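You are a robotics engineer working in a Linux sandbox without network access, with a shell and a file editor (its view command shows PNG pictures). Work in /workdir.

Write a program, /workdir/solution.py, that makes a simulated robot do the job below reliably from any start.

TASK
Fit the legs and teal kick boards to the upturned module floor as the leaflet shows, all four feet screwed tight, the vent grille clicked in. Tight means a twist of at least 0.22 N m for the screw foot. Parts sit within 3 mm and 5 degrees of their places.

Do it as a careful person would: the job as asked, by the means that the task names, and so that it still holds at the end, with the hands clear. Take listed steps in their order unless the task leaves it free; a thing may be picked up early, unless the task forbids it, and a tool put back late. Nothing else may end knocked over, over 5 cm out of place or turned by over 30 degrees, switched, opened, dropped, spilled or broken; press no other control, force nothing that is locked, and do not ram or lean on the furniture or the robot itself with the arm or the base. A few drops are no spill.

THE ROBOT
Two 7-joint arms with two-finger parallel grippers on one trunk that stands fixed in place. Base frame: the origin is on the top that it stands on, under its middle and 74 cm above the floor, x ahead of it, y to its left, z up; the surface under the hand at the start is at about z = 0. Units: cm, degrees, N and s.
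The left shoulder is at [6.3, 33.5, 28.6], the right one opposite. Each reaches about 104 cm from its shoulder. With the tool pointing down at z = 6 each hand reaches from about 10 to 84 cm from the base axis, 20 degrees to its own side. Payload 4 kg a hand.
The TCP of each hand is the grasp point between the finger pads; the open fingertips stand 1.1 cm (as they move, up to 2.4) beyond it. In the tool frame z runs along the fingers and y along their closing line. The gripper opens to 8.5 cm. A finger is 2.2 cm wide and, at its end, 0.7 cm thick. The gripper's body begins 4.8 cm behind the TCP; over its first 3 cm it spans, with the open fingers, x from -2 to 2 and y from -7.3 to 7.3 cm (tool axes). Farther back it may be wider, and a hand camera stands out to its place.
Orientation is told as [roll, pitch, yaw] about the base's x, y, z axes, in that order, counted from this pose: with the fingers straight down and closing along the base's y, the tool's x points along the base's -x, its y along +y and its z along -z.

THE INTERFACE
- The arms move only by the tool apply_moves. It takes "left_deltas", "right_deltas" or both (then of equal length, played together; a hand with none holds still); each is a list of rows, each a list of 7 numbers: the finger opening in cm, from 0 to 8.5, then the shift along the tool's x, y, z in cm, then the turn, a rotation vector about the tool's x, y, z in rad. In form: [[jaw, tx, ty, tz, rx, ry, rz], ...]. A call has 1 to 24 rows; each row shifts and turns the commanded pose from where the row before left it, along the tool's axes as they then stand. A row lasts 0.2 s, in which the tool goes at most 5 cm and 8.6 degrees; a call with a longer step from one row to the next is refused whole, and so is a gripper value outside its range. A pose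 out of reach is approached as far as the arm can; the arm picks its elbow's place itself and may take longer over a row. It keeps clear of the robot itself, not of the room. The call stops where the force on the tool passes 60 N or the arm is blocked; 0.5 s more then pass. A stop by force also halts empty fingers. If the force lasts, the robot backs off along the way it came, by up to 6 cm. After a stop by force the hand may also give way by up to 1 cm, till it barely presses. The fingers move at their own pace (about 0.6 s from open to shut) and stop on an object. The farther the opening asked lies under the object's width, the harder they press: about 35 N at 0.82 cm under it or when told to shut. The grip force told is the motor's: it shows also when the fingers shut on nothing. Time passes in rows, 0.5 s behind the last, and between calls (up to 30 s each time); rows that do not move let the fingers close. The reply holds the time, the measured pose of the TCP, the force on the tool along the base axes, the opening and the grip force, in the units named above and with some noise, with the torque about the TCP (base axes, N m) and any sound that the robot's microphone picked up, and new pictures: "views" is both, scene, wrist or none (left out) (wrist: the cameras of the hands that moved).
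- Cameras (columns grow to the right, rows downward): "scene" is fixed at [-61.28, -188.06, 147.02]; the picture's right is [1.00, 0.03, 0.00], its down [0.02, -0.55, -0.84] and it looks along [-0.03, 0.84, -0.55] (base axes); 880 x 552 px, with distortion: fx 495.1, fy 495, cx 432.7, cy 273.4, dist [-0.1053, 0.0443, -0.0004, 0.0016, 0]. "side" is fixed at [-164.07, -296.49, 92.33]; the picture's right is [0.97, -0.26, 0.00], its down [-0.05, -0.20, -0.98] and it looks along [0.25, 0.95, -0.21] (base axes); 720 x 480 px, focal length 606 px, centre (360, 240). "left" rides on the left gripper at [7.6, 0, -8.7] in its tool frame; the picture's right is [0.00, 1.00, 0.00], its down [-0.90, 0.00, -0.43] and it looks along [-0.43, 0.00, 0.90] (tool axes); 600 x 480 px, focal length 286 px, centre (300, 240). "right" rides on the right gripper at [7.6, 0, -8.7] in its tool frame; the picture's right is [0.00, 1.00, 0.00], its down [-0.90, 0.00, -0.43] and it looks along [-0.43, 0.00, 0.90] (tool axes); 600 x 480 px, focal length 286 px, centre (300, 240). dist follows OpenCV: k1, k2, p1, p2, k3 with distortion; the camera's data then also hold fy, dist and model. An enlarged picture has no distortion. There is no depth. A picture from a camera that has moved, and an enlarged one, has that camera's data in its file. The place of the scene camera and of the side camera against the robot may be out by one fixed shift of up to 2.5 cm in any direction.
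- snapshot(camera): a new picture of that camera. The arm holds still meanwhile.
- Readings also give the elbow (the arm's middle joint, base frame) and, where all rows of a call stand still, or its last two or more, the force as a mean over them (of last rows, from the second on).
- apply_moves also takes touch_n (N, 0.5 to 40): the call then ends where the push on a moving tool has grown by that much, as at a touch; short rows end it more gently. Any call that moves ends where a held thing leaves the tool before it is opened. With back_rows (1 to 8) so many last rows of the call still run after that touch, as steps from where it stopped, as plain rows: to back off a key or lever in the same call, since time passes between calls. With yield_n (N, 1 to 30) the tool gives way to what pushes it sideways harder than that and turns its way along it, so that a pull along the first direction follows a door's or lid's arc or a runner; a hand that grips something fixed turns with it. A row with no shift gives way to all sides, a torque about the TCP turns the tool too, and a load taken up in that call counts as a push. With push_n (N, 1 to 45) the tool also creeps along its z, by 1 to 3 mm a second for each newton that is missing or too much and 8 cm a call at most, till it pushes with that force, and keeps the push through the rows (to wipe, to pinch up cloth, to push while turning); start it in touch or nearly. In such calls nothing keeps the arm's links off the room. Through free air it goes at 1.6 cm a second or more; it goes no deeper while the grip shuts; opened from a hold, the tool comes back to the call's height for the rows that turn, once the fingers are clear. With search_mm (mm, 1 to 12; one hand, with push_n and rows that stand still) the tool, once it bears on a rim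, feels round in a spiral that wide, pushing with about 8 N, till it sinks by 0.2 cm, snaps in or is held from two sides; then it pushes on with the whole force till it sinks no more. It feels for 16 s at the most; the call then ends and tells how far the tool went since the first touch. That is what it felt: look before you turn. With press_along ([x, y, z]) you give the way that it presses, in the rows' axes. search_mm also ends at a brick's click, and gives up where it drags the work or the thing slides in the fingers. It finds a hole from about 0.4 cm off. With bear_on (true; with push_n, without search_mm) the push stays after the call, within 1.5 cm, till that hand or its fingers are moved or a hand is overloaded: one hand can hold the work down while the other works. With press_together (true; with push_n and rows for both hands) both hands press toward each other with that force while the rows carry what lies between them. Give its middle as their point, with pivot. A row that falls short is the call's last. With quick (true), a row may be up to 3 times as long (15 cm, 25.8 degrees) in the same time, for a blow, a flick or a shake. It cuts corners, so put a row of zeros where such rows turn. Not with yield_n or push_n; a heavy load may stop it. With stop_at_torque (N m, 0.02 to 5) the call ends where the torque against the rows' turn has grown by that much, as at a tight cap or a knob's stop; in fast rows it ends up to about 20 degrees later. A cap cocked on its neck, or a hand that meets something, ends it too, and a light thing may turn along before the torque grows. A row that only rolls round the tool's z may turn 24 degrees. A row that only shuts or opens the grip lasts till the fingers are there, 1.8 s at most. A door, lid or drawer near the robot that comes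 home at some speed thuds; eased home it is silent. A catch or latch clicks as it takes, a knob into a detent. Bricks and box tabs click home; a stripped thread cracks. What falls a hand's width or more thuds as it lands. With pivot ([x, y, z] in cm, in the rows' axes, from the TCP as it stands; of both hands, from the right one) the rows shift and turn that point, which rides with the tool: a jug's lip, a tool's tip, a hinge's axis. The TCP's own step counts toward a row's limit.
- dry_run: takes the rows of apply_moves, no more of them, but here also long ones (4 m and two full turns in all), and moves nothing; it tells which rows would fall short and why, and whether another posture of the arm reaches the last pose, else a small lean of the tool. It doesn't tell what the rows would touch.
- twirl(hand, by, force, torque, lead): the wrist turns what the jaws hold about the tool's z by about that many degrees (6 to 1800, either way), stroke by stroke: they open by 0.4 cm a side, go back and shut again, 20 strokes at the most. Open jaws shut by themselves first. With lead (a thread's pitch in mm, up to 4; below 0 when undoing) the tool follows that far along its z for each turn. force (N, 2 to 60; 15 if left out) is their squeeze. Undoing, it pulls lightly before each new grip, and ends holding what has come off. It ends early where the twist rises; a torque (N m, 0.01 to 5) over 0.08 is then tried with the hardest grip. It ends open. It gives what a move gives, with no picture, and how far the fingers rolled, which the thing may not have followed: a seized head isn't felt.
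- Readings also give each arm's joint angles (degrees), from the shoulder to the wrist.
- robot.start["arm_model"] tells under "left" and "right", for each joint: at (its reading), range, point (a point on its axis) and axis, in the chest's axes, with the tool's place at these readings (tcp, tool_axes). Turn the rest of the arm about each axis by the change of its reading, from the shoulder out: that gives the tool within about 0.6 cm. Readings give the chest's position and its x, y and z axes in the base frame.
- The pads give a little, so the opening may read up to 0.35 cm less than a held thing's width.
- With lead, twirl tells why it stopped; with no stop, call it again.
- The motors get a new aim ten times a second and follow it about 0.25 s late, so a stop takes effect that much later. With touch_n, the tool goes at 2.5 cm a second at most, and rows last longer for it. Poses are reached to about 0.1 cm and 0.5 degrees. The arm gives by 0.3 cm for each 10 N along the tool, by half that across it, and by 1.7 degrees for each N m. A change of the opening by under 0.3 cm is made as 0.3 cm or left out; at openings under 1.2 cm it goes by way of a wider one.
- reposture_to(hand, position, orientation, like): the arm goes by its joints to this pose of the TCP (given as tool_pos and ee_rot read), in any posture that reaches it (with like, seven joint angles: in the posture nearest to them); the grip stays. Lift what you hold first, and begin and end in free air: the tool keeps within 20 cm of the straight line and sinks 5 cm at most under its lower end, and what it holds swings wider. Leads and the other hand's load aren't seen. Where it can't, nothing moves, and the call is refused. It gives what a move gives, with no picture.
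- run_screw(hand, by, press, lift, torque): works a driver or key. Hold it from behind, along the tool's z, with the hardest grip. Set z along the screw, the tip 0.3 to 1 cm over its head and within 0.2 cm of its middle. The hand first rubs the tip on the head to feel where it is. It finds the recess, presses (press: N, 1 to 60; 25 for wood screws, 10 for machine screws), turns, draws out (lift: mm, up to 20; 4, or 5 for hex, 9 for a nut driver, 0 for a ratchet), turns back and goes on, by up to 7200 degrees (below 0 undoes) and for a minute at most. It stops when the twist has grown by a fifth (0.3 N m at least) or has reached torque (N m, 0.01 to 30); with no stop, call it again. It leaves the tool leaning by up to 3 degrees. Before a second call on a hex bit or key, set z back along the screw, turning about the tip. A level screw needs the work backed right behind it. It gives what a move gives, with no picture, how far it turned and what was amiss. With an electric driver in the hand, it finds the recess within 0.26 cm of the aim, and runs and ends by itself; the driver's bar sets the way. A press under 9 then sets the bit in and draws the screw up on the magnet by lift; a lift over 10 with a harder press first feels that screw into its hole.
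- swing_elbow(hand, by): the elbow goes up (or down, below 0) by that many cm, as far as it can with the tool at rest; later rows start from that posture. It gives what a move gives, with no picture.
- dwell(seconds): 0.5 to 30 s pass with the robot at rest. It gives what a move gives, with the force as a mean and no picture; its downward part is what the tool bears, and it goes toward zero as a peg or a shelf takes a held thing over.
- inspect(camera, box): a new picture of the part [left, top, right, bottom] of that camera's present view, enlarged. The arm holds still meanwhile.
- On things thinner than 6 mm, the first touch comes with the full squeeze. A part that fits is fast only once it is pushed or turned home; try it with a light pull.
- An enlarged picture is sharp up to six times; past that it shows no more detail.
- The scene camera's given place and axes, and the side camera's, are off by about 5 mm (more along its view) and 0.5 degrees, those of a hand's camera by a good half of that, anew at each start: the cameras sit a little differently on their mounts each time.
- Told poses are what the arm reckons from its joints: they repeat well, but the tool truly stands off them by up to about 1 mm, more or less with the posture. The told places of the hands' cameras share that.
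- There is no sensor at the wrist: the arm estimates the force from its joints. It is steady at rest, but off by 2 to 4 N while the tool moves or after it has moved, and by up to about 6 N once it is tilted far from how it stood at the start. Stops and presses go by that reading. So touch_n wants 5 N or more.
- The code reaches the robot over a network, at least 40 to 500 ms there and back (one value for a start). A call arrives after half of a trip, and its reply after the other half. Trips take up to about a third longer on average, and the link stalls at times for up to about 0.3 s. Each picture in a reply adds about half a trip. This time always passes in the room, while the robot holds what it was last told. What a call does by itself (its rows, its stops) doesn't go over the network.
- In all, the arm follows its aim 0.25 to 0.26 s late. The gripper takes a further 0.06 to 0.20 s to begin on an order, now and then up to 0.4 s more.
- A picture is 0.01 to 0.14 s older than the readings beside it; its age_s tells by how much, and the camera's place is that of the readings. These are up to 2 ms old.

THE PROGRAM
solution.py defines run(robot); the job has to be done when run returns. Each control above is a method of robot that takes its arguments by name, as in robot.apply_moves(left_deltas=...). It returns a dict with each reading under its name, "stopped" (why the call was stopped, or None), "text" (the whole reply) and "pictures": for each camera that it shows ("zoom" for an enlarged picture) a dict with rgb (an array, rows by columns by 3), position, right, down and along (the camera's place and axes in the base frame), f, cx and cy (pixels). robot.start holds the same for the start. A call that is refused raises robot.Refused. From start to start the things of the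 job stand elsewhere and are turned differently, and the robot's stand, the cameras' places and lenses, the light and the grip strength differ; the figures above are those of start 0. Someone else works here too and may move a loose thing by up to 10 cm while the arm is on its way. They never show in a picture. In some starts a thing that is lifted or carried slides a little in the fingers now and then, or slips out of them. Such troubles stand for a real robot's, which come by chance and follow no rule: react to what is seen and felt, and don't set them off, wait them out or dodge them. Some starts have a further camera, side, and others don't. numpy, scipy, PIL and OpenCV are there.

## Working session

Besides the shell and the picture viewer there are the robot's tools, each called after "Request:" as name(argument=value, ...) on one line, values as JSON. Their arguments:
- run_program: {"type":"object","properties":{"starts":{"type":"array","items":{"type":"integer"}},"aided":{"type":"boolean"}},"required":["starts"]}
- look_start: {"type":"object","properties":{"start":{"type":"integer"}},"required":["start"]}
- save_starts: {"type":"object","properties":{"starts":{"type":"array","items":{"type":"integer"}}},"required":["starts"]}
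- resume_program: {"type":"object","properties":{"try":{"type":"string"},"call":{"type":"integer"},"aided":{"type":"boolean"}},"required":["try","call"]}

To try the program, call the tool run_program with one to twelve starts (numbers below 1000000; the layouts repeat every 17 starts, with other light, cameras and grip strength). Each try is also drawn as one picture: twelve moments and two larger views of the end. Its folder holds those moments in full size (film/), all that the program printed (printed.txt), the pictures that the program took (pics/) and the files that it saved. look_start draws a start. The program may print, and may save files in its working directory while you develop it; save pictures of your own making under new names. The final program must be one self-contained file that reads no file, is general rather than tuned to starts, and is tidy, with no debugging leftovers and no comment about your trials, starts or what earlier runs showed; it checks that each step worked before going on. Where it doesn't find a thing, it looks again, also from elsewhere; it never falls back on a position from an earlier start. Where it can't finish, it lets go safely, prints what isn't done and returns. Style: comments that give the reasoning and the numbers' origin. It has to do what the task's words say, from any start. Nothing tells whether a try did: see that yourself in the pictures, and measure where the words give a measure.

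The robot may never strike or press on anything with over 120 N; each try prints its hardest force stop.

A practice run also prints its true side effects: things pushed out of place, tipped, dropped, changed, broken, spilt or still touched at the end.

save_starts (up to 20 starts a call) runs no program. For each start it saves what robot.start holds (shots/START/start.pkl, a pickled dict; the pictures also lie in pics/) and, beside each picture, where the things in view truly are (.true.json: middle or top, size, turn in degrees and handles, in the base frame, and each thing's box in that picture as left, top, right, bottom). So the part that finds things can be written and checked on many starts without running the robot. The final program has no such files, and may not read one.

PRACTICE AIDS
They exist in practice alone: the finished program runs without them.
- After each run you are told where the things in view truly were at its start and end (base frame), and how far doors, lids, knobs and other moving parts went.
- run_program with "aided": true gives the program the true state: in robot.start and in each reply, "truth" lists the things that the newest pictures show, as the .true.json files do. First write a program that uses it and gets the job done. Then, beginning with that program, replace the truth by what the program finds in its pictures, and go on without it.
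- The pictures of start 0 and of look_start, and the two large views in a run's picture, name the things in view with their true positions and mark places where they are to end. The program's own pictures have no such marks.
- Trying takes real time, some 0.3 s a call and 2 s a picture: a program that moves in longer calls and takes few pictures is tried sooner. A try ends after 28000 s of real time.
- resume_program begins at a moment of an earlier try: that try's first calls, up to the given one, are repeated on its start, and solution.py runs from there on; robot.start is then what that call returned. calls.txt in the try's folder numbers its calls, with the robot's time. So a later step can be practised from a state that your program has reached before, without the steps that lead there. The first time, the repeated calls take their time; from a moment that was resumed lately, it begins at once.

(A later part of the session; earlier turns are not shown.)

```bash
cd /workdir; ls; ls src dev runs; wc -l src/*; cat src/a_geom.py
```

```text
dev
pics
runs
shots
solution.py
src
start0
summ.py
dev:
base.py
h.py
kin.py
kin0.py
load.py
meas.py
meas2.py
meas3.py
mont.py
par.json
par2.json
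pm.py
s1.py
s2.py
s3.py
sm.py
t.py

runs:
002_start0
003_start0
004_start0
005_start15
006_start0
007_start0
008_start0
009_start0
010_start0
011_start0
012_start0
013_start0
014_start0
015_start0
016_start0
017_start1
017_start15
018_start102
018_start104
018_start105
018_start107
018_start108
018_start109
018_start110
018_start111
018_start112
018_start113
018_start114
018_start115

src:
a_geom.py
b_parts.py
c_view.py
d_arm.py
e_moves.py
  180 src/a_geom.py
  103 src/b_parts.py
  320 src/c_view.py
  131 src/d_arm.py
  128 src/e_moves.py
  862 total
from functools import lru_cache
from itertools import product

import cv2
import numpy as np
from numpy.linalg import inv, norm
from scipy.spatial.transform import Rotation

# ------------------------------------------------------------------------------- poses
# A pose is a 4 x 4 matrix, or a stack of them. Units are cm and degrees.

X, Y, Z = np.eye(3)
DOWN = np.diag([-1.0, 1, -1, 1])  # the tool at roll = pitch = yaw = 0


def pose(move=(0, 0, 0), turn=(0, 0, 0)):
    """The pose with this translation and this rotation vector (degrees)."""
    move, turn = np.broadcast_arrays(np.asarray(move, float), np.asarray(turn, float))
    T = np.tile(np.eye(4), move.shape[:-1] + (1, 1))
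    T[..., :3, :3] = Rotation.from_rotvec(np.radians(turn).reshape(-1, 3)).as_matrix().reshape(move.shape + (3,))
    T[..., :3, 3] = move
    return T


def spin(axis, angle):
    return pose(turn=np.multiply.outer(angle, axis))


def apply(T, points):
    return points @ np.swapaxes(T[..., :3, :3], -1, -2) + T[..., None, :3, 3]


def turn_of(T):
    return np.degrees(Rotation.from_matrix(T[..., :3, :3]).as_rotvec())


def gap(A, B):
    """Distance and angle between two poses."""
    D = inv(A) @ B
    return norm(D[..., :3, 3], axis=-1), norm(turn_of(D), axis=-1)


def pointing(position, z):
    """A pose at this position whose z axis runs along z."""
    axis = np.cross(Z, z) + 1e-9 * X
    return pose(position, axis / norm(axis) * np.degrees(np.arccos(z[2] / norm(z))))


def grid(*axes):
    return np.array(list(product(*axes)), float)


def steps(half, step):
    """Evenly spaced values from -half to half, at most a step apart."""
    return np.linspace(-half, half, int(np.ceil(2 * half / step)) + 1)


# ------------------------------------------------------------------------------ solids
# Every thing, the robot included, is a few boxes and tubes. The same solids serve to
# predict edges in a picture, to tell what hides what, and to keep the hands clear.

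WOOD, TEAL, BLACK, GREY, OTHER = range(5)
BOX = -1.0  # in place of a tube's bore


class Solids:
    def __init__(self, T, half, bore, colour):
        self.T, self.half, self.bore, self.colour = T, half, bore, colour

    def __add__(self, other):
        return Solids(*map(np.concatenate, zip(vars(self).values(), vars(other).values())))

    def __getitem__(self, which):
        return Solids(*(field[which] for field in vars(self).values()))

    def __iter__(self):
        return zip(*vars(self).values())

    def moved(self, T):
        return Solids(T @ self.T, self.half, self.bore, self.colour)

    def grown(self, by):
        return Solids(self.T, self.half + by, self.bore, self.colour)

    def local(self, points):
        return (points - self.T[:, None, :3, 3]) @ self.T[:, :3, :3]

    def distance(self, points):
        """Signed distance, solids by points. Bores count as filled."""
        q = np.abs(self.local(points))
        tube = self.bore >= 0
        q[tube, :, 0] = np.hypot(q[tube, :, 0], q[tube, :, 1])
        q[tube, :, 1] = -1e3
        q -= self.half[:, None]
        return norm(np.maximum(q, 0), axis=2) + np.minimum(q.max(axis=2), 0)

    def hide(self, points, eye):
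        """Which points are hidden from the eye. The solids are shrunk by a hair, so that
        they don't hide the points on their own surface."""
        start = self.local(points)
        ray = self.local(eye[None]) - start + 1e-9
        half = self.half[:, None] - 0.03
        a, b = (-half - start) / ray, (half - start) / ray
        enter, leave = np.maximum(np.minimum(a, b).max(axis=2), 0), np.minimum(np.maximum(a, b).min(axis=2), 1)
        start, ray = start[..., :2], ray[..., :2]
        nearest = np.clip(-(start * ray).sum(axis=2) / (ray * ray).sum(axis=2), enter, leave)
        r_in, r_near, r_out = (norm(start + t[..., None] * ray, axis=2) for t in (enter, nearest, leave))
        bore = self.bore[:, None]
        in_wall = (r_near < half[..., 0]) & (np.maximum(r_in, r_out) > bore + 0.03 * (bore > 0))
        return ((enter < leave) & ((bore < 0) | in_wall)).any(axis=0)

    def corners(self):
        """For each solid, points whose convex hull it is."""
        a = np.radians(np.arange(32) * 22.5)
        tube = np.c_[np.cos(a), np.sin(a), np.repeat([-1, 1], 16)]
        box = np.tile(grid((-1, 1), (-1, 1), (-1, 1)), (4, 1))
        return apply(self.T, np.where(self.bore[:, None, None] < 0, box, tube) * self.half[:, None])

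    def skin(self, step):
        """Points all over the surface."""
        points = []
        for T, half, bore, _ in self:
            p = grid(*(steps(h, step) / h for h in half))
            p = p[np.abs(p).max(axis=1) > 0.999]
            if bore >= 0:
                p[:, :2] /= np.maximum(norm(p[:, :2], axis=1), 1)[:, None]
            points.append(apply(T, p * half))
        return np.vstack(points)


def box(x, y, z, colour=OTHER):
    """A box from its ranges along the axes; a single number is a range about zero."""
    ends = np.array([(-r, r) if np.isscalar(r) else sorted(r) for r in (x, y, z)], float)
    return Solids(pose(ends.mean(axis=1))[None], np.diff(ends).T / 2, np.array([BOX]), np.array([colour]))


def tube(x, y, z, radius, colour=OTHER, bore=0.0):
    solid = box((x - radius, x + radius), (y - radius, y + radius), z, colour)
    solid.bore[0] = bore
    return solid


def link(a, b, radius, width=None):
    """A round bar from a to b, or with a width (half, along x) a flat one."""
    a, b = np.asarray(a, float), np.asarray(b, float)
    length = (-radius, norm(b - a) + radius)
    solid = tube(0, 0, length, radius) if width is None else box(width, radius, length)
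    return solid.moved(pointing(a, b - a))


def join(solids):
    solids = list(solids)
    return sum(solids[1:], solids[0])


def fingertip(opening):
    """How far the tips stand beyond the TCP: they swing on 5.7 cm links, from 1.1 cm when
    open to 2.4 cm when shut."""
    return np.sqrt(5.7 ** 2 - (opening / 2 - 0.5) ** 2) - 3.25


@lru_cache(None)
def gripper(opening):
    """The hand in its tool frame. Pads, reach and camera are as told; the linkage and the
    wrist were measured in pictures from the other hand."""
    h, tip = opening / 2, fingertip(opening)
    crank = (0, 6.2 - 0.7 * (1 - h / 4.25) ** 2, -6.4 - 2.3 * h / 4.25)
    finger = (box(1.1, (h, h + 0.7), (tip - 3.8, tip))
              + box(1.0, (h + 0.3, h + 1.5), (tip - 4.5, tip - 1.3))
              + box(1.4, (h + 0.2, h + 3.0), (tip - 5.7, tip - 3.5))
              + link((0, 1.3, -7.8), (0, h + 0.85, tip - 4.5), 0.65, 1.95)
              + link((0, h + 2.6, tip - 5.1), crank, 0.8, 1.1)
              + link((0, 3.1, -8.4), crank, 1.0, 1.5))
    return (finger + finger.moved(spin(Z, 180))
            + box(2.0, 3.5, (-8, -5.1))         # palm
            + box(3.7, 4.2, (-14, -6.6))
            + box((-6.0, 0), 1.8, (-13, -9))    # plug
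            + box((3, 9.6), 1.5, (-12, -8))     # camera
            + box((3, 7.8), 4.8, (-18.5, -14))  # sensor bar
            + tube(0, 0, (-35, -14), 4.7))      # wrist
```

```bash
cd /workdir; cat src/b_parts.py; cat src/c_view.py
```

```text
# ------------------------------------------------------------------------------- parts
# Sizes were measured by fitting these models to pictures. A part's frame stands on the
# middle of its underside as it is fitted, with x along its length.

FLOOR_TOP = 1.8
STUDS = grid((-5.8, 5.8), (-9.5, 9.5))
STUD_TOP = 8.5
EDGE_STEP = 0.35  # spacing of the points that stand for an edge


def segment(a, b):
    """Rows of [point, direction] along a straight edge."""
    a, b = np.asarray(a, float), np.asarray(b, float)
    n = max(1, int(norm(b - a) / EDGE_STEP))
    return np.c_[np.linspace(a, b, 2 * n + 1)[1::2], np.tile((b - a) / norm(b - a), (n, 1))]


def circle(radius, z):
    a = np.linspace(0, 2 * np.pi, max(10, int(2 * np.pi * radius / EDGE_STEP)), endpoint=False)
    return np.c_[radius * np.cos(a), radius * np.sin(a), z + 0 * a, -np.sin(a), np.cos(a), 0 * a]


def moved_edges(T, edges):
    return np.c_[apply(T, edges[:, :3]), edges[:, 3:] @ T[:3, :3].T]


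class Kind:
    """What is known of a kind of part: its solids, its edges, the poses it can rest in on
    a level top, and the turns that leave it looking the same."""

    def __init__(self, name, solids, rests=(np.eye(4),), symmetry=1, marks=()):
        self.name, self.solids, self.colour = name, solids, solids.colour[0]
        self.symmetry = spin(Z, np.arange(symmetry) * 360 / symmetry)
        self.skin = solids.skin(1.0)
        self.middle = (self.skin.min(axis=0) + self.skin.max(axis=0)) / 2 * Z
        self.rests = [self.grounded(T, 0.0) for T in rests]
        edges = list(marks)
        for i, (T, half, bore, _) in enumerate(solids):
            if bore < 0:
                ends = grid((-1, 1), (-1, 1), (-1, 1))
                own = [segment(a * half, b * half) for a, b in product(ends, ends) if sorted(b - a) == [0, 0, 2]]
            else:
                own = [circle(r, z) for r in (half[0], bore) if r > 0 for z in (-half[2], half[2])]
            own = moved_edges(T, np.vstack(own))
            seam = np.delete(solids.distance(own[:, :3]), i, axis=0).min(axis=0, initial=1) < 0.01
            edges.append(own[~seam])
        self.fixed_edges = np.vstack(edges)

    def grounded(self, T, height):
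        return pose((height - apply(T, self.skin)[:, 2].min()) * Z) @ T

    def edges(self, eye):
        """The edges, with the outlines that the tubes show to this eye."""
        edges = [self.fixed_edges]
        for T, (radius, _, half), _, _ in self.solids[(self.solids.bore >= 0) & (self.solids.half[:, 2] > 0.5)]:
            x, y, _ = apply(inv(T), eye[None])[0]
            for side in (-1, 1):
                a = np.arctan2(y, x) + side * np.arccos(min(1, radius / np.hypot(x, y)))
                foot = radius * np.array([np.cos(a), np.sin(a), 0])
                edges.append(moved_edges(T, segment(foot - half * Z, foot + half * Z)))
        return np.vstack(edges)


def rings(spacing, offset, z):
    """A board's two rings, on stems from its inner face."""
    return join(tube(x, offset, z, 1.73, BLACK, 1.38) + box((x - 0.6, x + 0.6), (0.6, offset - 1.5), z, BLACK)
                for x in (-spacing, spacing))


# The grille's faces each show three by four dark slots.
SLOTS = [segment((x + dx, y, z + dz), (x + ex, y, z + ez))
         for x, y, z in grid((-3.23, 0, 3.23), (-0.9, 0.9), 1.95 + 0.68 * (np.arange(4) - 1.5))
         for dx, dz, ex, ez in ((-1.25, -0.185, 1.25, -0.185), (-1.25, 0.185, 1.25, 0.185),
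                                (-1.44, -0.1, -1.44, 0.1), (1.44, -0.1, 1.44, 0.1))]

UPRIGHT = np.eye(4)
FLOOR = Kind('floor', box(10, 14, (0, FLOOR_TOP), WOOD) + join(tube(x, y, (FLOOR_TOP, STUD_TOP), 0.39) for x, y in STUDS))
LEG = Kind('leg', tube(0, 0, (0.45, 5.6), 1.29, BLACK, 0.45) + tube(0, 0, (0, 0.45), 2.1, BLACK), symmetry=24)
FOOT = Kind('foot', tube(0, 0, (0.7, 2.1), 2.1, GREY) + tube(0, 0, (0, 0.7), 1.2, GREY), symmetry=24)
SHORT = Kind('short board', box(8.5, 0.6, (0, 5.8), TEAL) + rings(5.8, 3.9, (1.2, 1.9)))
LONG = Kind('long board', box(5, 0.6, (0, 2.35), TEAL) + box((-14, -5), 0.6, (0, 5.8), TEAL)
            + box((5, 14), 0.6, (0, 5.8), TEAL) + rings(9.5, 3.5, (2.7, 3.4)))
GRILLE = Kind('grille', box(4.95, 0.65, (0.45, 3.9), GREY)
              + box(5.5, (0.65, 0.9), (0, 3.9), GREY) + box(5.5, (-0.9, -0.65), (0, 3.9), GREY),
              rests=(spin(X, 90), UPRIGHT), symmetry=2, marks=SLOTS)
# The leaflet stands like a tent; its printed side faces -x.
LEAFLET = Kind('leaflet', join(link((0, y, 0), (0, 0, 26.5), 0.05, 21) for y in (9.65, -9.65)).moved(spin(Z, 90)))
KIT = {LEG: 4, SHORT: 2, LONG: 1, FOOT: 4, GRILLE: 1}  # in the leaflet's order


class Part:
    def __init__(self, kind, T):
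        self.kind, self.T = kind, T

    @property
    def solids(self):
        return self.kind.solids.moved(self.T)

    @property
    def middle(self):
        return apply(self.T, self.kind.middle[None])[0]


# ---------------------------------------------------------------------------- pictures

CAMERA = np.array([7.65, 0, -8.65])  # in the tool frame, as told


class View:
    """One picture from a hand's camera, with the robot as it stood."""

    def __init__(self, arm, picture, robot_solids):
        self.arm, self.robot_solids = arm, robot_solids
        u, _, vt = np.linalg.svd(np.array([picture['right'], picture['down'], picture['along']]).T)
        # The place comes from the tool's reading, so that what is seen and what is
        # commanded share one frame.
        self.told = pose(apply(arm.T, CAMERA[None])[0])
        self.told[:3, :3] = u @ vt
        self.f, self.centre = picture['f'], np.array([picture['cx'], picture['cy']]) - 0.5
        self.image = cv2.GaussianBlur(np.asarray(picture['rgb'], np.float32), (0, 0), 0.8)
        self.size = np.array(self.image.shape[1::-1])
        self.free = ~self.mask(robot_solids, 4)
        # Ratios of colours hardly change with light and shade. In log(red / blue) the bench
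        # lies about 0.5 above all that is black, grey or white, whatever the colour cast,
        # and in log(green / red) teal lies about 0.45 above them.
        red, green, blue = np.moveaxis(np.log(self.image + 6), 2, 0)
        if arm.warmth is None:
            arm.warmth = np.percentile((red - blue)[self.free & (red - blue > 0.28)], 40)
        self.thing = np.clip((arm.warmth - 0.12 - (red - blue)) / 0.16, 0, 1)
        self.teal = np.clip((green - red - 0.1) / 0.15, 0, 1)
        self.plain = self.thing * (1 - self.teal)

    @property
    def camera(self):
        return self.told @ self.arm.mount

    @property
    def eye(self):
        return self.camera[:3, 3]

    def pixels(self, points):
        q = apply(inv(self.camera), points)
        return q[..., :2] / np.maximum(q[..., 2:], 0.05) * self.f + self.centre

    def cast(self, pixels, height):
        """Where the rays through these pixels meet a level plane."""
        rays = np.c_[(pixels - self.centre) / self.f, np.ones(len(pixels))] @ self.camera[:3, :3].T
        return self.eye + rays * (height - self.eye[2]) / np.minimum(rays[:, 2:], -1e-3)

    def shows(self, pixels, border=4):
        return ((pixels > border) & (pixels < self.size - 1 - border)).all(axis=-1)

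    def field(self, colour):
        return self.teal if colour == TEAL else self.plain

    def mask(self, solids, widen=0):
        """The pixels that these solids cover. Rings are left open."""
        mask = np.zeros(self.size[::-1], np.uint8)
        for corners, bore in zip(solids.corners(), solids.bore):
            depth = apply(inv(self.camera), corners)[:, 2]
            front, back = corners[depth > 1], corners[depth <= 1]
            if len(front) == 0:
                continue
            share = ((depth[depth > 1, None] - 1) / (depth[depth > 1, None] - depth[None, depth <= 1]))[..., None]
            cut = (front[:, None] + share * (back[None] - front[:, None])).reshape(-1, 3)
            outline = np.round(16 * self.pixels(np.vstack([front, cut]))).astype(np.int32)
            if bore > 1 and len(back) == 0:
                width = max(1, int(0.8 * self.f / depth.mean()))
                cv2.polylines(mask, [(outline[:16] + outline[16:]) // 2], True, 1, width, shift=4)
            else:
                cv2.fillConvexPoly(mask, cv2.convexHull(outline), 1, shift=4)
        return widened(mask, widen)


def lookup(field, pixels):
    x, y = np.moveaxis(np.rint(pixels).astype(int), -1, 0)
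    return field[np.clip(y, 0, field.shape[0] - 1), np.clip(x, 0, field.shape[1] - 1)]


def widened(mask, by):
    """The mask grown by so many pixels, or shrunk if below zero."""
    kernel = cv2.getStructuringElement(cv2.MORPH_ELLIPSE, (2 * abs(by) + 1,) * 2)
    return (cv2.dilate if by > 0 else cv2.erode)(mask.astype(np.uint8), kernel) > 0


# ----------------------------------------------------------------------- fitting edges

TRIALS = np.vstack([np.zeros(6), np.random.default_rng(0).uniform(-1, 1, (2500, 6))])


class Edges:
    """The edges of a part that one view should show, and the contrast found across them."""

    def __init__(self, part, view, screens):
        edges = moved_edges(part.T, part.kind.edges(apply(inv(part.T), view.eye[None])[0]))
        pixels = view.pixels(edges[:, :3])
        keep = view.shows(pixels) & lookup(view.free, pixels)
        edges, pixels = edges[keep], pixels[keep]
        keep = ~join([part.solids, *screens]).hide(edges[:, :3], view.eye)
        self.view, self.points, self.pixels = view, edges[keep, :3], pixels[keep]
        along = view.pixels(self.points + EDGE_STEP * edges[keep, 3:]) - self.pixels
        length = norm(along, axis=1) + 1e-9
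        self.along = along / length[:, None]
        self.across = self.along[:, ::-1] * [-1, 1]
        self.weight = np.minimum(length / 5, 1)  # points closer than 5 px tell the same
        # How many pixels an edge shifts across itself for each cm that its point moves.
        depth = apply(inv(view.camera), self.points)[:, 2:]
        slope = np.c_[self.across * view.f, -(self.across * (self.pixels - view.centre)).sum(axis=1)] / depth
        self.slope = slope @ view.camera[:3, :3].T

    def shifts(self, frame):
        """Pixels per cm along, and per degree about, the axes of this frame."""
        R = frame[:3, :3]
        return np.c_[self.slope @ R, np.radians(np.cross(self.points - frame[:3, 3], self.slope)) @ R]

    def contrast(self, offsets):
        """The change of colour per pixel at these evenly spaced offsets across each edge."""
        at = self.pixels[:, None] + offsets[:, None] * self.across[:, None]
        colours = [sum(cv2.remap(self.view.image, np.float32(at + (side * self.across + t * self.along)[:, None]), None,
                                 cv2.INTER_LINEAR, borderMode=cv2.BORDER_REPLICATE) for t in (-1.5, 0, 1.5)) / 3
                   for side in (-0.5, 0.5)]
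        return norm(colours[1] - colours[0], axis=2)

    def nearest(self, reach):
        """The offset of the best edge within reach, and how far to trust it (0 to 1)."""
        offsets = steps(reach + 0.5, 0.5)
        c = self.contrast(offsets)
        peaks = c[:, 1:-1] * (c[:, 1:-1] >= c[:, 2:]) * (c[:, 1:-1] > c[:, :-2])
        j = (peaks * np.exp(-(offsets[1:-1] / reach) ** 2)).argmax(axis=1)
        before, top, after = (c[np.arange(len(c)), j + k] for k in range(3))
        between = 0.5 * (before - after) / np.minimum(before - 2 * top + after, -1e-6)
        # Grain and noise give up to 2 grey levels per pixel.
        return (offsets[j + 1] + np.clip(between, -1, 1) * (offsets[1] - offsets[0]),
                np.clip((peaks.max(axis=1) > 0) * (top - 2) / 8, 0, 1))


def seen_edges(parts, views, screens):
    found = (Edges(part, view, [*screens, *(p.solids for p in parts if p is not part)])
             for part in parts for view in views)
    return [edges for edges in found if len(edges.points) > 3]


def fit(parts, views, play, axes=UPRIGHT, screens=(), calibrate=False):
    """Moves the parts, as one rigid body, to where their edges lie on those in the views.
    play tells how far they may be off: cm along and degrees about the given axes. With
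    calibrate, the cameras' mounts are fitted too. Returns the share of edges that match."""
    play = np.maximum(np.array(play, float), 0.004)
    frame = pose(np.mean([part.middle for part in parts], axis=0))
    frame[:3, :3] = axes[:3, :3]
    arms = list({view.arm.name: view.arm for view in views}.values()) if calibrate else []

    def move(twist):
        D = frame @ pose(twist[:3], twist[3:6]) @ inv(frame)
        for part in parts:
            part.T = D @ part.T
        for k, arm in enumerate(arms, 1):
            arm.mount = arm.mount @ pose(*twist[6 * k:6 * k + 6].reshape(2, 3))

    # First try many poses, in a shrinking range: following the nearest edge would lock on
    # to a parallel one.
    total, span = np.zeros(6 + 6 * len(arms)), play
    for _ in range(0 if calibrate else 3):
        score, widest = np.zeros(len(TRIALS)), 0
        for edges in seen_edges(parts, views, screens):
            shifts = edges.shifts(frame) @ (TRIALS * span).T
            reach = int(min(np.abs(shifts).max(), 80)) + 2
            c = edges.contrast(np.arange(-reach, reach + 1.0))
            c = cv2.GaussianBlur(c / (c + 8), (0, 1), max(0.7, reach / 14))
            index = np.clip(np.rint(shifts).astype(int) + reach, 0, 2 * reach)
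            score += edges.weight @ np.take_along_axis(c, index, axis=1)
            widest = max(widest, reach)
        twist = span * TRIALS[(score * (1 - 0.03 * (TRIALS ** 2).mean(axis=1))).argmax()]
        move(np.r_[twist, total[6:] * 0])
        total[:6] += twist
        span = span / 3
        if widest < 12:
            break

    # Then least squares, with outliers weighted down. The mounts are off by about 3 mm and 0.3 degrees.
    spread = np.r_[play / 2, [0.3] * 6 * len(arms)]
    match = 0.0
    for reach in (7, 5, 3, 2, 2) if calibrate else (3, 2, 2):
        found = seen_edges(parts, views, screens)
        if not found:
            return 0.0
        J = np.vstack([np.hstack([e.shifts(frame)] + [-e.shifts(e.view.camera) * (e.view.arm is arm) for arm in arms])
                       for e in found])
        offsets, trust = np.hstack([e.nearest(reach) for e in found])
        weight = np.hstack([e.weight for e in found])
        twist = np.zeros(len(total))
        for _ in range(5):
            w = weight * trust / (1 + ((offsets - J @ twist) / (0.3 * reach)) ** 2)
            twist = np.linalg.solve(J.T * w @ J + np.diag(spread ** -2), J.T @ (w * offsets) - total / spread ** 2)
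        move(twist)
        total += twist
        match = np.average((np.abs(offsets - J @ twist) < 1) * (trust > 0.15), weights=weight)
    return match


# ---------------------------------------------------------------------- finding things

def best_cover(poses, points, signs, views, fields):
    """The pose at which the points fall best on the views' fields, and its score. Points with
    a negative sign should miss them. Views count as far as they show the points."""
    total, count = np.zeros(len(poses)), np.full(len(poses), len(points) / 4)
    moved = apply(poses, points)
    for view, field in zip(views, fields):
        pixels = view.pixels(moved)
        valid = view.shows(pixels) & lookup(view.free, pixels)
        total += (lookup(field, pixels) * valid) @ signs
        count += valid.sum(axis=1)
    return poses[(total / count).argmax()], (total / count).max()


def level_poses(x, y, yaw):
    trials = grid(x, y, [0], [0], [0], yaw)
    return pose(trials[:, :3], trials[:, 3:])


def find_floor(views):
    """The floor is a smooth panel with a sharp outline, lying about square before the robot."""
    outline = FLOOR.fixed_edges[np.isclose(FLOOR.fixed_edges[:, 2], FLOOR_TOP), :3][::5]
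    fields = []
    for view in views:
        slope = norm(np.dstack(np.gradient(view.image, axis=(0, 1))), axis=2)
        fields.append(cv2.GaussianBlur(slope / (slope + 6), (0, 0), 2.5))
    T, _ = best_cover(level_poses(32 + steps(10, 0.7), steps(40, 0.7), steps(6, 3)),
                      np.vstack([outline, outline * [0.82, 0.87, 1]]), np.repeat([1, -1], len(outline)), views, fields)
    floor = Part(FLOOR, T)
    # One view at a time, since the cameras are not calibrated yet.
    if max(fit([Part(FLOOR, T)], [view], (1, 1, 0.4, 1, 1, 3)) * (share_seen(floor, view) > 0.6) for view in views) > 0.5:
        return floor


def find_leaflet(floor, views):
    """The leaflet's white margin, against the wood before and beside it."""
    def border(inset):
        rise = np.linspace(0.08, 0.6, 10)
        low = [(-9.65 + 0.34 * inset if inset > 0 else -9.65 + inset, y, max(0, inset)) for y in steps(20, 2)]
        return np.array(low + [(-9.65 * (1 - t), side * (21 - inset), 26.5 * t) for t in rise for side in (-1, 1)])
    T, score = best_cover(level_poses(60 + steps(10, 0.7), floor.T[1, 3] + steps(20, 0.7), steps(12, 2)),
                          np.vstack([border(0.7), border(-0.7)]), np.repeat([1, -1], len(border(1))), views,
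                          [cv2.GaussianBlur(view.plain, (0, 0), 3) for view in views])
    if score > 0.2:
        return Part(LEAFLET, T)


def share_seen(part, view, screens=()):
    points = apply(part.T, part.kind.skin[::5])
    pixels = view.pixels(points)
    seen = view.shows(pixels) & lookup(view.free, pixels)
    return (seen & ~join(screens).hide(points, view.eye) if screens else seen).mean()


def backing(part, view, screens):
    """How well the part's silhouette is filled by its colour and not overrun by it: about 0.9
    where it is there, 0 where not, None where this view can't tell."""
    if share_seen(part, view, screens) < 0.6:
        return None
    own, others = part.solids, view.mask(join(screens), 3) if screens else False
    body = view.mask(own[own.colour == part.kind.colour])
    px = max(1, round(0.12 * view.f / norm(part.middle - view.eye)))  # 1.2 mm, in pixels
    inside = widened(body, -px) & view.free
    around = widened(body, 5 * px) & ~view.mask(own, 2 * px) & view.free & np.logical_not(others)
    field = view.field(part.kind.colour)
    filled = field if part.kind.colour != TEAL else np.maximum(field, view.mask(own[own.colour != TEAL]) * view.thing)
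    return filled[inside].mean() - (field[around].mean() if around.any() else 0)


def brightness(part, view):
    """The part's brightness against that of the wood about it."""
    body = view.mask(part.solids) & view.free
    grey = view.image.mean(axis=2)
    wood = widened(body, 14) & (view.thing < 0.2)
    return np.median(grey[body]) / np.median(grey[wood]) if body.any() and wood.any() else 0.8


def identify(kinds, spot, height, views, screens):
    """The part of one of these kinds that best explains what the views show near this spot
    of a top at this height, or None."""
    best, top = None, 0.62
    for kind in kinds:
        points = kind.skin[::len(kind.skin) // 50]
        for rest in kind.rests:
            turns = [0] if len(kind.symmetry) > 2 and abs(rest[2, 2]) > 0.99 else np.arange(0, 360, 10)
            centred = pose(height * Z - apply(rest, kind.middle[None])[0] * [1, 1, 0]) @ rest
            reach = 3 if kind.colour == TEAL else 1.8
            near = sorted((v for v in views if share_seen(Part(kind, pose(spot) @ centred), v, screens) > 0.5),
                          key=lambda v: norm(v.eye - spot))[:5]
            if not near:
                continue
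            fields = [cv2.GaussianBlur(v.thing if kind.colour == TEAL else v.plain, (0, 0), 2) for v in near]
            T, _ = best_cover(level_poses(spot[0] + steps(reach, 0.6), spot[1] + steps(reach, 0.6), turns) @ centred,
                              points, np.ones(len(points)), near, fields)
            part = Part(kind, T)
            # A board in the rack stands 0.5 cm above the bench.
            match = fit([part], near, (1, 1, 0.6 * (kind.colour == TEAL), 0, 0, 8 * (len(turns) > 1)), screens=screens)
            backed = [b for b in (backing(part, v, screens) for v in near) if b is not None]
            if not backed:
                continue
            # Legs show about half the wood's brightness, feet nearly one and a half times it.
            light = np.median([brightness(part, v) for v in near])
            score = 0.65 * np.median(backed) + 0.35 * match - 0.3 * (light > 1 if kind is LEG else light < 0.65)
            DEBUG and DEBUG(part, np.median(backed), match, light, score)
            if score > top:
                best, top = part, score
    return best


def blobs(view, known):
    """What the view shows besides wood and the known solids: for each patch of a part's
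    size, whether it is teal, and the pixel at its middle."""
    unknown = view.free & ~view.mask(known, 4)
    for teal, field in ((True, view.teal), (False, view.plain)):
        patches = cv2.morphologyEx(np.uint8((field > 0.5) & unknown), cv2.MORPH_OPEN, np.ones((5, 5)))
        _, _, stats, middles = cv2.connectedComponentsWithStats(patches)
        for area, middle in zip(stats[1:, cv2.CC_STAT_AREA], middles[1:]):
            q = apply(inv(view.camera), view.cast(middle[None], 2))[0]
            if 6 < area * (q[2] / view.f) ** 2 * q[2] / norm(q) < (220 if teal else 90):
                yield teal, middle
DEBUG = None
```

```bash
cd /workdir; cat src/d_arm.py; cat src/e_moves.py
```

```text
# -------------------------------------------------------------------------------- arms

class Setback(Exception):
    """A step did not work out and may be tried again."""


class Arm:
    """One arm. The robot picks the elbow's place itself, so plans are made for the plain
    elbow-up posture, in which the arm has six joints and one solution for each pose."""

    # Joint ranges as told, for base, shoulder, elbow, forearm roll, wrist bend, wrist roll.
    # The wrist bend is kept on one side of straight, and short of where the camera comes
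    # near the forearm.
    LOW = np.array([-170, -120, 8, -170, -1, -172])
    HIGH = np.array([170, 120, 143, 170, 105, 172])
    ROW = 4.6, 8.0  # a little under the longest row allowed

    def __init__(self, robot, name, readings):
        self.robot, self.name, self.readings = robot, name, readings
        model = robot.start['arm_model'][name]
        points = np.array(model['point']) + robot.start['chest position']
        self.shoulder = np.r_[points[0, :2], points[1, 2]]
        self.upper, self.fore = norm(points[3] - points[1]), norm(points[5] - points[3])
        self.hand = norm(np.array(model['tcp']) - model['point'][5])
        self.roll_sign = np.sign(np.dot(model['axis'][6], model['tool_axes'][2]))
        self.jaw = 8.5
        self.mount = np.eye(4)  # how the camera really sits, against its told place
        self.warmth = None  # of the bench's colour, as this camera sees it
        self.load, self.hold = None, None  # the part in the hand, and its pose in the tool frame

    def reading(self, name):
        return np.array(self.readings[f'{self.name}_{name}'])

    @property
    def T(self):
        turn = Rotation.from_euler('xyz', self.reading('ee_rot'), degrees=True)
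        return pose(self.reading('tool_pos'), turn.as_rotvec(degrees=True)) @ DOWN

    @property
    def width(self):
        return float(self.reading('grip_width'))

    def joints(self, T):
        w = T[..., :3, 3] - self.hand * T[..., :3, 2] - self.shoulder
        bend = np.arccos(np.clip(((w * w).sum(axis=-1) - self.upper ** 2 - self.fore ** 2)
                                 / (2 * self.upper * self.fore), -1, 1))
        heading = np.arctan2(w[..., 1], w[..., 0])
        rise = (np.arctan2(np.hypot(w[..., 0], w[..., 1]), w[..., 2])
                - np.arctan2(self.fore * np.sin(bend), self.upper + self.fore * np.cos(bend)))
        W = spin(Y, -np.degrees(rise + bend)) @ spin(Z, -np.degrees(heading)) @ T @ spin(Z, 180)
        return np.degrees(np.stack([heading, rise, bend, np.arctan2(W[..., 1, 2], W[..., 0, 2]),
                                    np.arccos(np.clip(W[..., 2, 2], -1, 1)),
                                    np.arctan2(W[..., 2, 1], -W[..., 2, 0])], axis=-1))

    def frames(self, q):
        """The poses of elbow and tool at these joint angles."""
        q = np.moveaxis(q, -1, 0)
        elbow = pose(self.shoulder) @ spin(Z, q[0]) @ spin(Y, q[1]) @ pose(self.upper * Z) @ spin(Y, q[2])
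        return elbow, (elbow @ pose(self.fore * Z) @ spin(Z, q[3]) @ spin(Y, q[4]) @ spin(Z, q[5] + 180)
                       @ pose(self.hand * Z))

    def strain(self, T):
        """0 for a comfortable pose, rising to about 1 at a joint's limit, infinite beyond."""
        q = self.joints(T)
        room = np.minimum(q - self.LOW, self.HIGH - q)
        tight = np.maximum(0, 1 - room / [20, 20, 12, 60, 15, 30]) ** 2
        return np.where(room.min(axis=-1) > 0, tight.sum(axis=-1), np.inf)

    def posture(self):
        """The present joint angles, with the wrist roll on the side where it really is."""
        q = self.joints(self.T)
        q[5] += 360 * np.round((self.roll_sign * self.reading('joint angles')[6] - q[5]) / 360)
        return q

    def sweep(self, a, b):
        """The tool's poses, row by row, as the joints go evenly from a to b."""
        fine = self.frames(np.linspace(a, b, 21))[1]
        n = max(1, int(np.ceil(20 * (np.array(gap(fine[:-1], fine[1:])).T / self.ROW).max())))
        return self.frames(np.linspace(a, b, n + 1))[1][1:]

    def limbs(self):
        """Base, upper arm and forearm as they stand now; the tubes are 9 cm thick."""
        elbow, wrist = self.reading('elbow'), apply(self.T, -self.hand * Z[None])[0]
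        return (tube(*self.shoulder[:2], (0, self.shoulder[2] + 5), 5.2)
                + link(self.shoulder, elbow, 5.2) + link(elbow, wrist, 4.8))

    def hand_solids(self):
        return gripper(round(min(self.width, 8.5), 1)).moved(self.T)

    def call(self, method, **arguments):
        reply = getattr(self.robot, method)(**arguments)
        self.readings.update(reply)
        if self.load:
            self.load.T = self.T @ self.hold
        return reply

    def play(self, moves, **options):
        """Runs moves, given as poses in the tool frame, and tells why they were stopped."""
        rows = [[self.jaw, *D[:3, 3].tolist(), *np.radians(turn_of(D)).tolist()] for D in moves]
        return self.call('apply_moves', **{self.name + '_deltas': rows}, **options)

    def follow(self, path, **options):
        """Goes along poses that lie a row apart. Returns why it was stopped, or None."""
        for i in range(0, len(path), 24):
            poses = np.concatenate([self.T[None], path[i:i + 24]])
            if (np.array(gap(poses[0], poses[1])) > (4.95, 8.55)).any():
                return 'off its path'
            stopped = self.play(inv(poses[:-1]) @ poses[1:], **options)['stopped']
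            if stopped:
                return stopped

    def line(self, goal, step=ROW[0], **options):
        """Goes straight to the goal, in rows of at most this length."""
        start = self.T
        D = inv(start) @ goal
        n = max(1, int(np.ceil(max(np.array(gap(start, goal)) / (step, self.ROW[1])))))
        share = np.arange(1, n + 1)[:, None] / n
        return self.follow(start @ pose(share * D[:3, 3], share * turn_of(D)), **options)

    def settle(self, goal):
        """One move ends up to 1 mm off; a correction or two bring that to 0.4 mm."""
        for _ in range(3):
            if (np.array(gap(self.T, goal)) < (0.04, 0.3)).all():
                break
            self.line(goal)

    def set_jaw(self, opening):
        self.jaw = opening
        return self.play([UPRIGHT])


# ------------------------------------------------------------------------ moving about

TABLE = box((-15, 80), 150, (-4, 0))
POLE = tube(0, 0, (0, 100), 3.0) + tube(0, 0, (0, 4), 6.0)
# The jig, in the floor's frame: corner blocks, and the two rails of the board rack.
JIG = (join(box((8 * x, 12 * x), (12 * y, 16 * y), (0, 1.5)) for x, y in grid((-1, 1), (-1, 1)))
       + join(box((x - 0.9, x + 0.9), (17, 42), (0, 1.25)) for x in (-0.5, 4.5)))
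# A shelf rack stands beyond the bench's left end.
SHELF = box((-7, 60), (64, 120), (0, 120))


def tool_at(x, y, z, yaw, lean=0.0):
    """A tool pose that points down. The camera looks toward the heading yaw; a lean swings
    the fingers that way too, which lifts the camera's side."""
    return pose((x, y, z), yaw * Z) @ DOWN @ spin(Y, -lean)


@lru_cache(None)
def probe(opening):
    """Points on the hand, dense on the fingers and sparser on the body."""
    solids = gripper(opening)
    return np.vstack([solids[:12].skin(1.2), solids[12:].skin(3.0)])


def clearance(points, obstacles):
    near = obstacles.distance(points[::12]).min(axis=1) < 7
    return min(4.0, obstacles[near].distance(points).min(initial=4.0))


class Cell:
    """The two arms and what is known to stand about them."""

    def __init__(self, robot):
        readings = dict(robot.start)
        self.left, self.right = self.arms = [Arm(robot, name, readings) for name in ('left', 'right')]
        self.floor = self.leaflet = None
        self.loose, self.fitted = [], []

    def other(self, arm):
        return self.right if arm is self.left else self.left

    def screens(self, *leave_out):
        """The solids of all known things but these."""
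        parts = [self.floor, self.leaflet, *self.loose, *self.fitted, self.left.load, self.right.load]
        return [part.solids for part in parts if part and part not in leave_out]

    def missing(self):
        known = [part.kind for part in (*self.loose, *self.fitted, self.left.load, self.right.load) if part]
        return [kind for kind, count in KIT.items() if known.count(kind) < count]

    def discover(self, views):
        """Adds the parts that the views show and that are not known yet."""
        tried = []
        for view in views:
            for teal, pixel in blobs(view, join(self.screens())):
                kinds = [kind for kind in self.missing() if (kind.colour == TEAL) == teal]
                spot = view.cast(pixel[None], 3 if teal else 2)[0] * [1, 1, 0]
                x, y, _ = apply(inv(self.floor.T), spot[None])[0]
                if kinds and -38 < x < 42 and abs(y) < 63 and all(norm(spot - other) > 1 for other in tried):
                    tried.append(spot)
                    part = identify(kinds, spot, FLOOR_TOP * (abs(x) < 10 and abs(y) < 14), views, self.screens())
                    if part:
                        self.loose.append(part)

    def obstacles(self, arm, leave_out=(), alone=False):
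        """All that the arm must not touch. Where the size is known only roughly, or the
        robot itself would refuse to come nearer, the solid is grown."""
        solids = TABLE + POLE.grown(1.5) + join(a.limbs()[:1] for a in self.arms).grown(1.0)
        if not alone:
            solids += (self.other(arm).limbs() + self.other(arm).hand_solids()).grown(2.5)
        # Until the leaflet is found, the whole back of the bench is taken to be as high as it.
        solids += self.leaflet.solids.grown(1.0) if self.leaflet else box((48, 80), 150, (0, 27))
        if self.floor:
            solids += self.floor.solids + (JIG + SHELF).moved(self.floor.T)
        for part in self.loose + self.fitted:
            if part not in leave_out and part is not arm.load:
                solids += part.solids
        return solids

    def room(self, arm, poses, obstacles, opening, carried=()):
        """The least clearance, up to 4 cm, of hand, forearm and carried points over these poses."""
        points = np.vstack([probe(round(opening, 1)), np.reshape(carried, (-1, 3))])
        forearm = apply(arm.frames(arm.joints(poses))[0], np.outer(np.linspace(0, arm.fore, 7), Z))
        return min(clearance(apply(poses, points).reshape(-1, 3), obstacles),
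                   obstacles.distance(forearm.reshape(-1, 3)).min() - 5)

    def route(self, arm, goal):
        """A free path to the goal: direct if possible, else by way of higher poses, and of
        one drawn in from the leaflet. None if there is none."""
        obstacles = self.obstacles(arm)
        carried = apply(arm.hold, arm.load.kind.skin) if arm.load else ()
        opening = arm.width if arm.load else max(arm.width, arm.jaw)
        start, end = arm.posture(), arm.joints(goal)
        wanted = min(2.0, self.room(arm, np.array([arm.T, goal]), obstacles, opening, carried) - 0.2)
        for inward, height in product((False, True), (0, 17, 24, 33)):
            stops = [start, end]
            for i, T in ((1, arm.T), (-1, goal)):
                lifted = pose(max(0, height - T[2, 3]) * Z) @ T
                q = arm.joints(lifted)
                if 0 < height - T[2, 3] and np.isfinite(arm.strain(lifted)) and np.abs(q - stops[i - 1 + (i < 0)]).max() < 60:
                    stops.insert(i, q)
            if inward:
                k = 2 if len(stops) > 2 and height > arm.T[2, 3] else 1
                halfway = (stops[k - 1] + stops[k]) / 2
                halfway[1:3] = 5, 110  # the wrist 30 cm out from the shoulder and 30 cm above it
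                halfway[4] = 65
                stops.insert(k, halfway)
            path = np.concatenate([arm.sweep(a, b) for a, b in zip(stops, stops[1:])])
            if all(self.room(arm, path[i:i + 4], obstacles, opening, carried) > wanted for i in range(0, len(path), 4)):
                return path

    def travel(self, arm, goal):
        path = self.route(arm, goal) if np.isfinite(arm.strain(goal)) else None
        if path is None:
            raise Setback(f'no free way for the {arm.name} hand')
        stopped = arm.follow(path)
        if stopped or (np.array(gap(arm.T, goal)) > (0.6, 2.5)).any():
            raise Setback(f'the {arm.name} hand did not get there ({stopped or "out of reach"})')

    def park(self, arm):
        """Takes the arm aside, to 48 cm from the floor's middle on its own side."""
        side = np.sign(arm.shoulder[1])
        goal = tool_at(28, self.floor.T[1, 3] + 48 * side, 32, 0)
        if gap(arm.T, goal)[0] > 3:
            goal = goal @ spin(Z, np.clip(arm.posture()[5], -120, 120) - arm.joints(goal)[5])
            self.travel(arm, goal)
```

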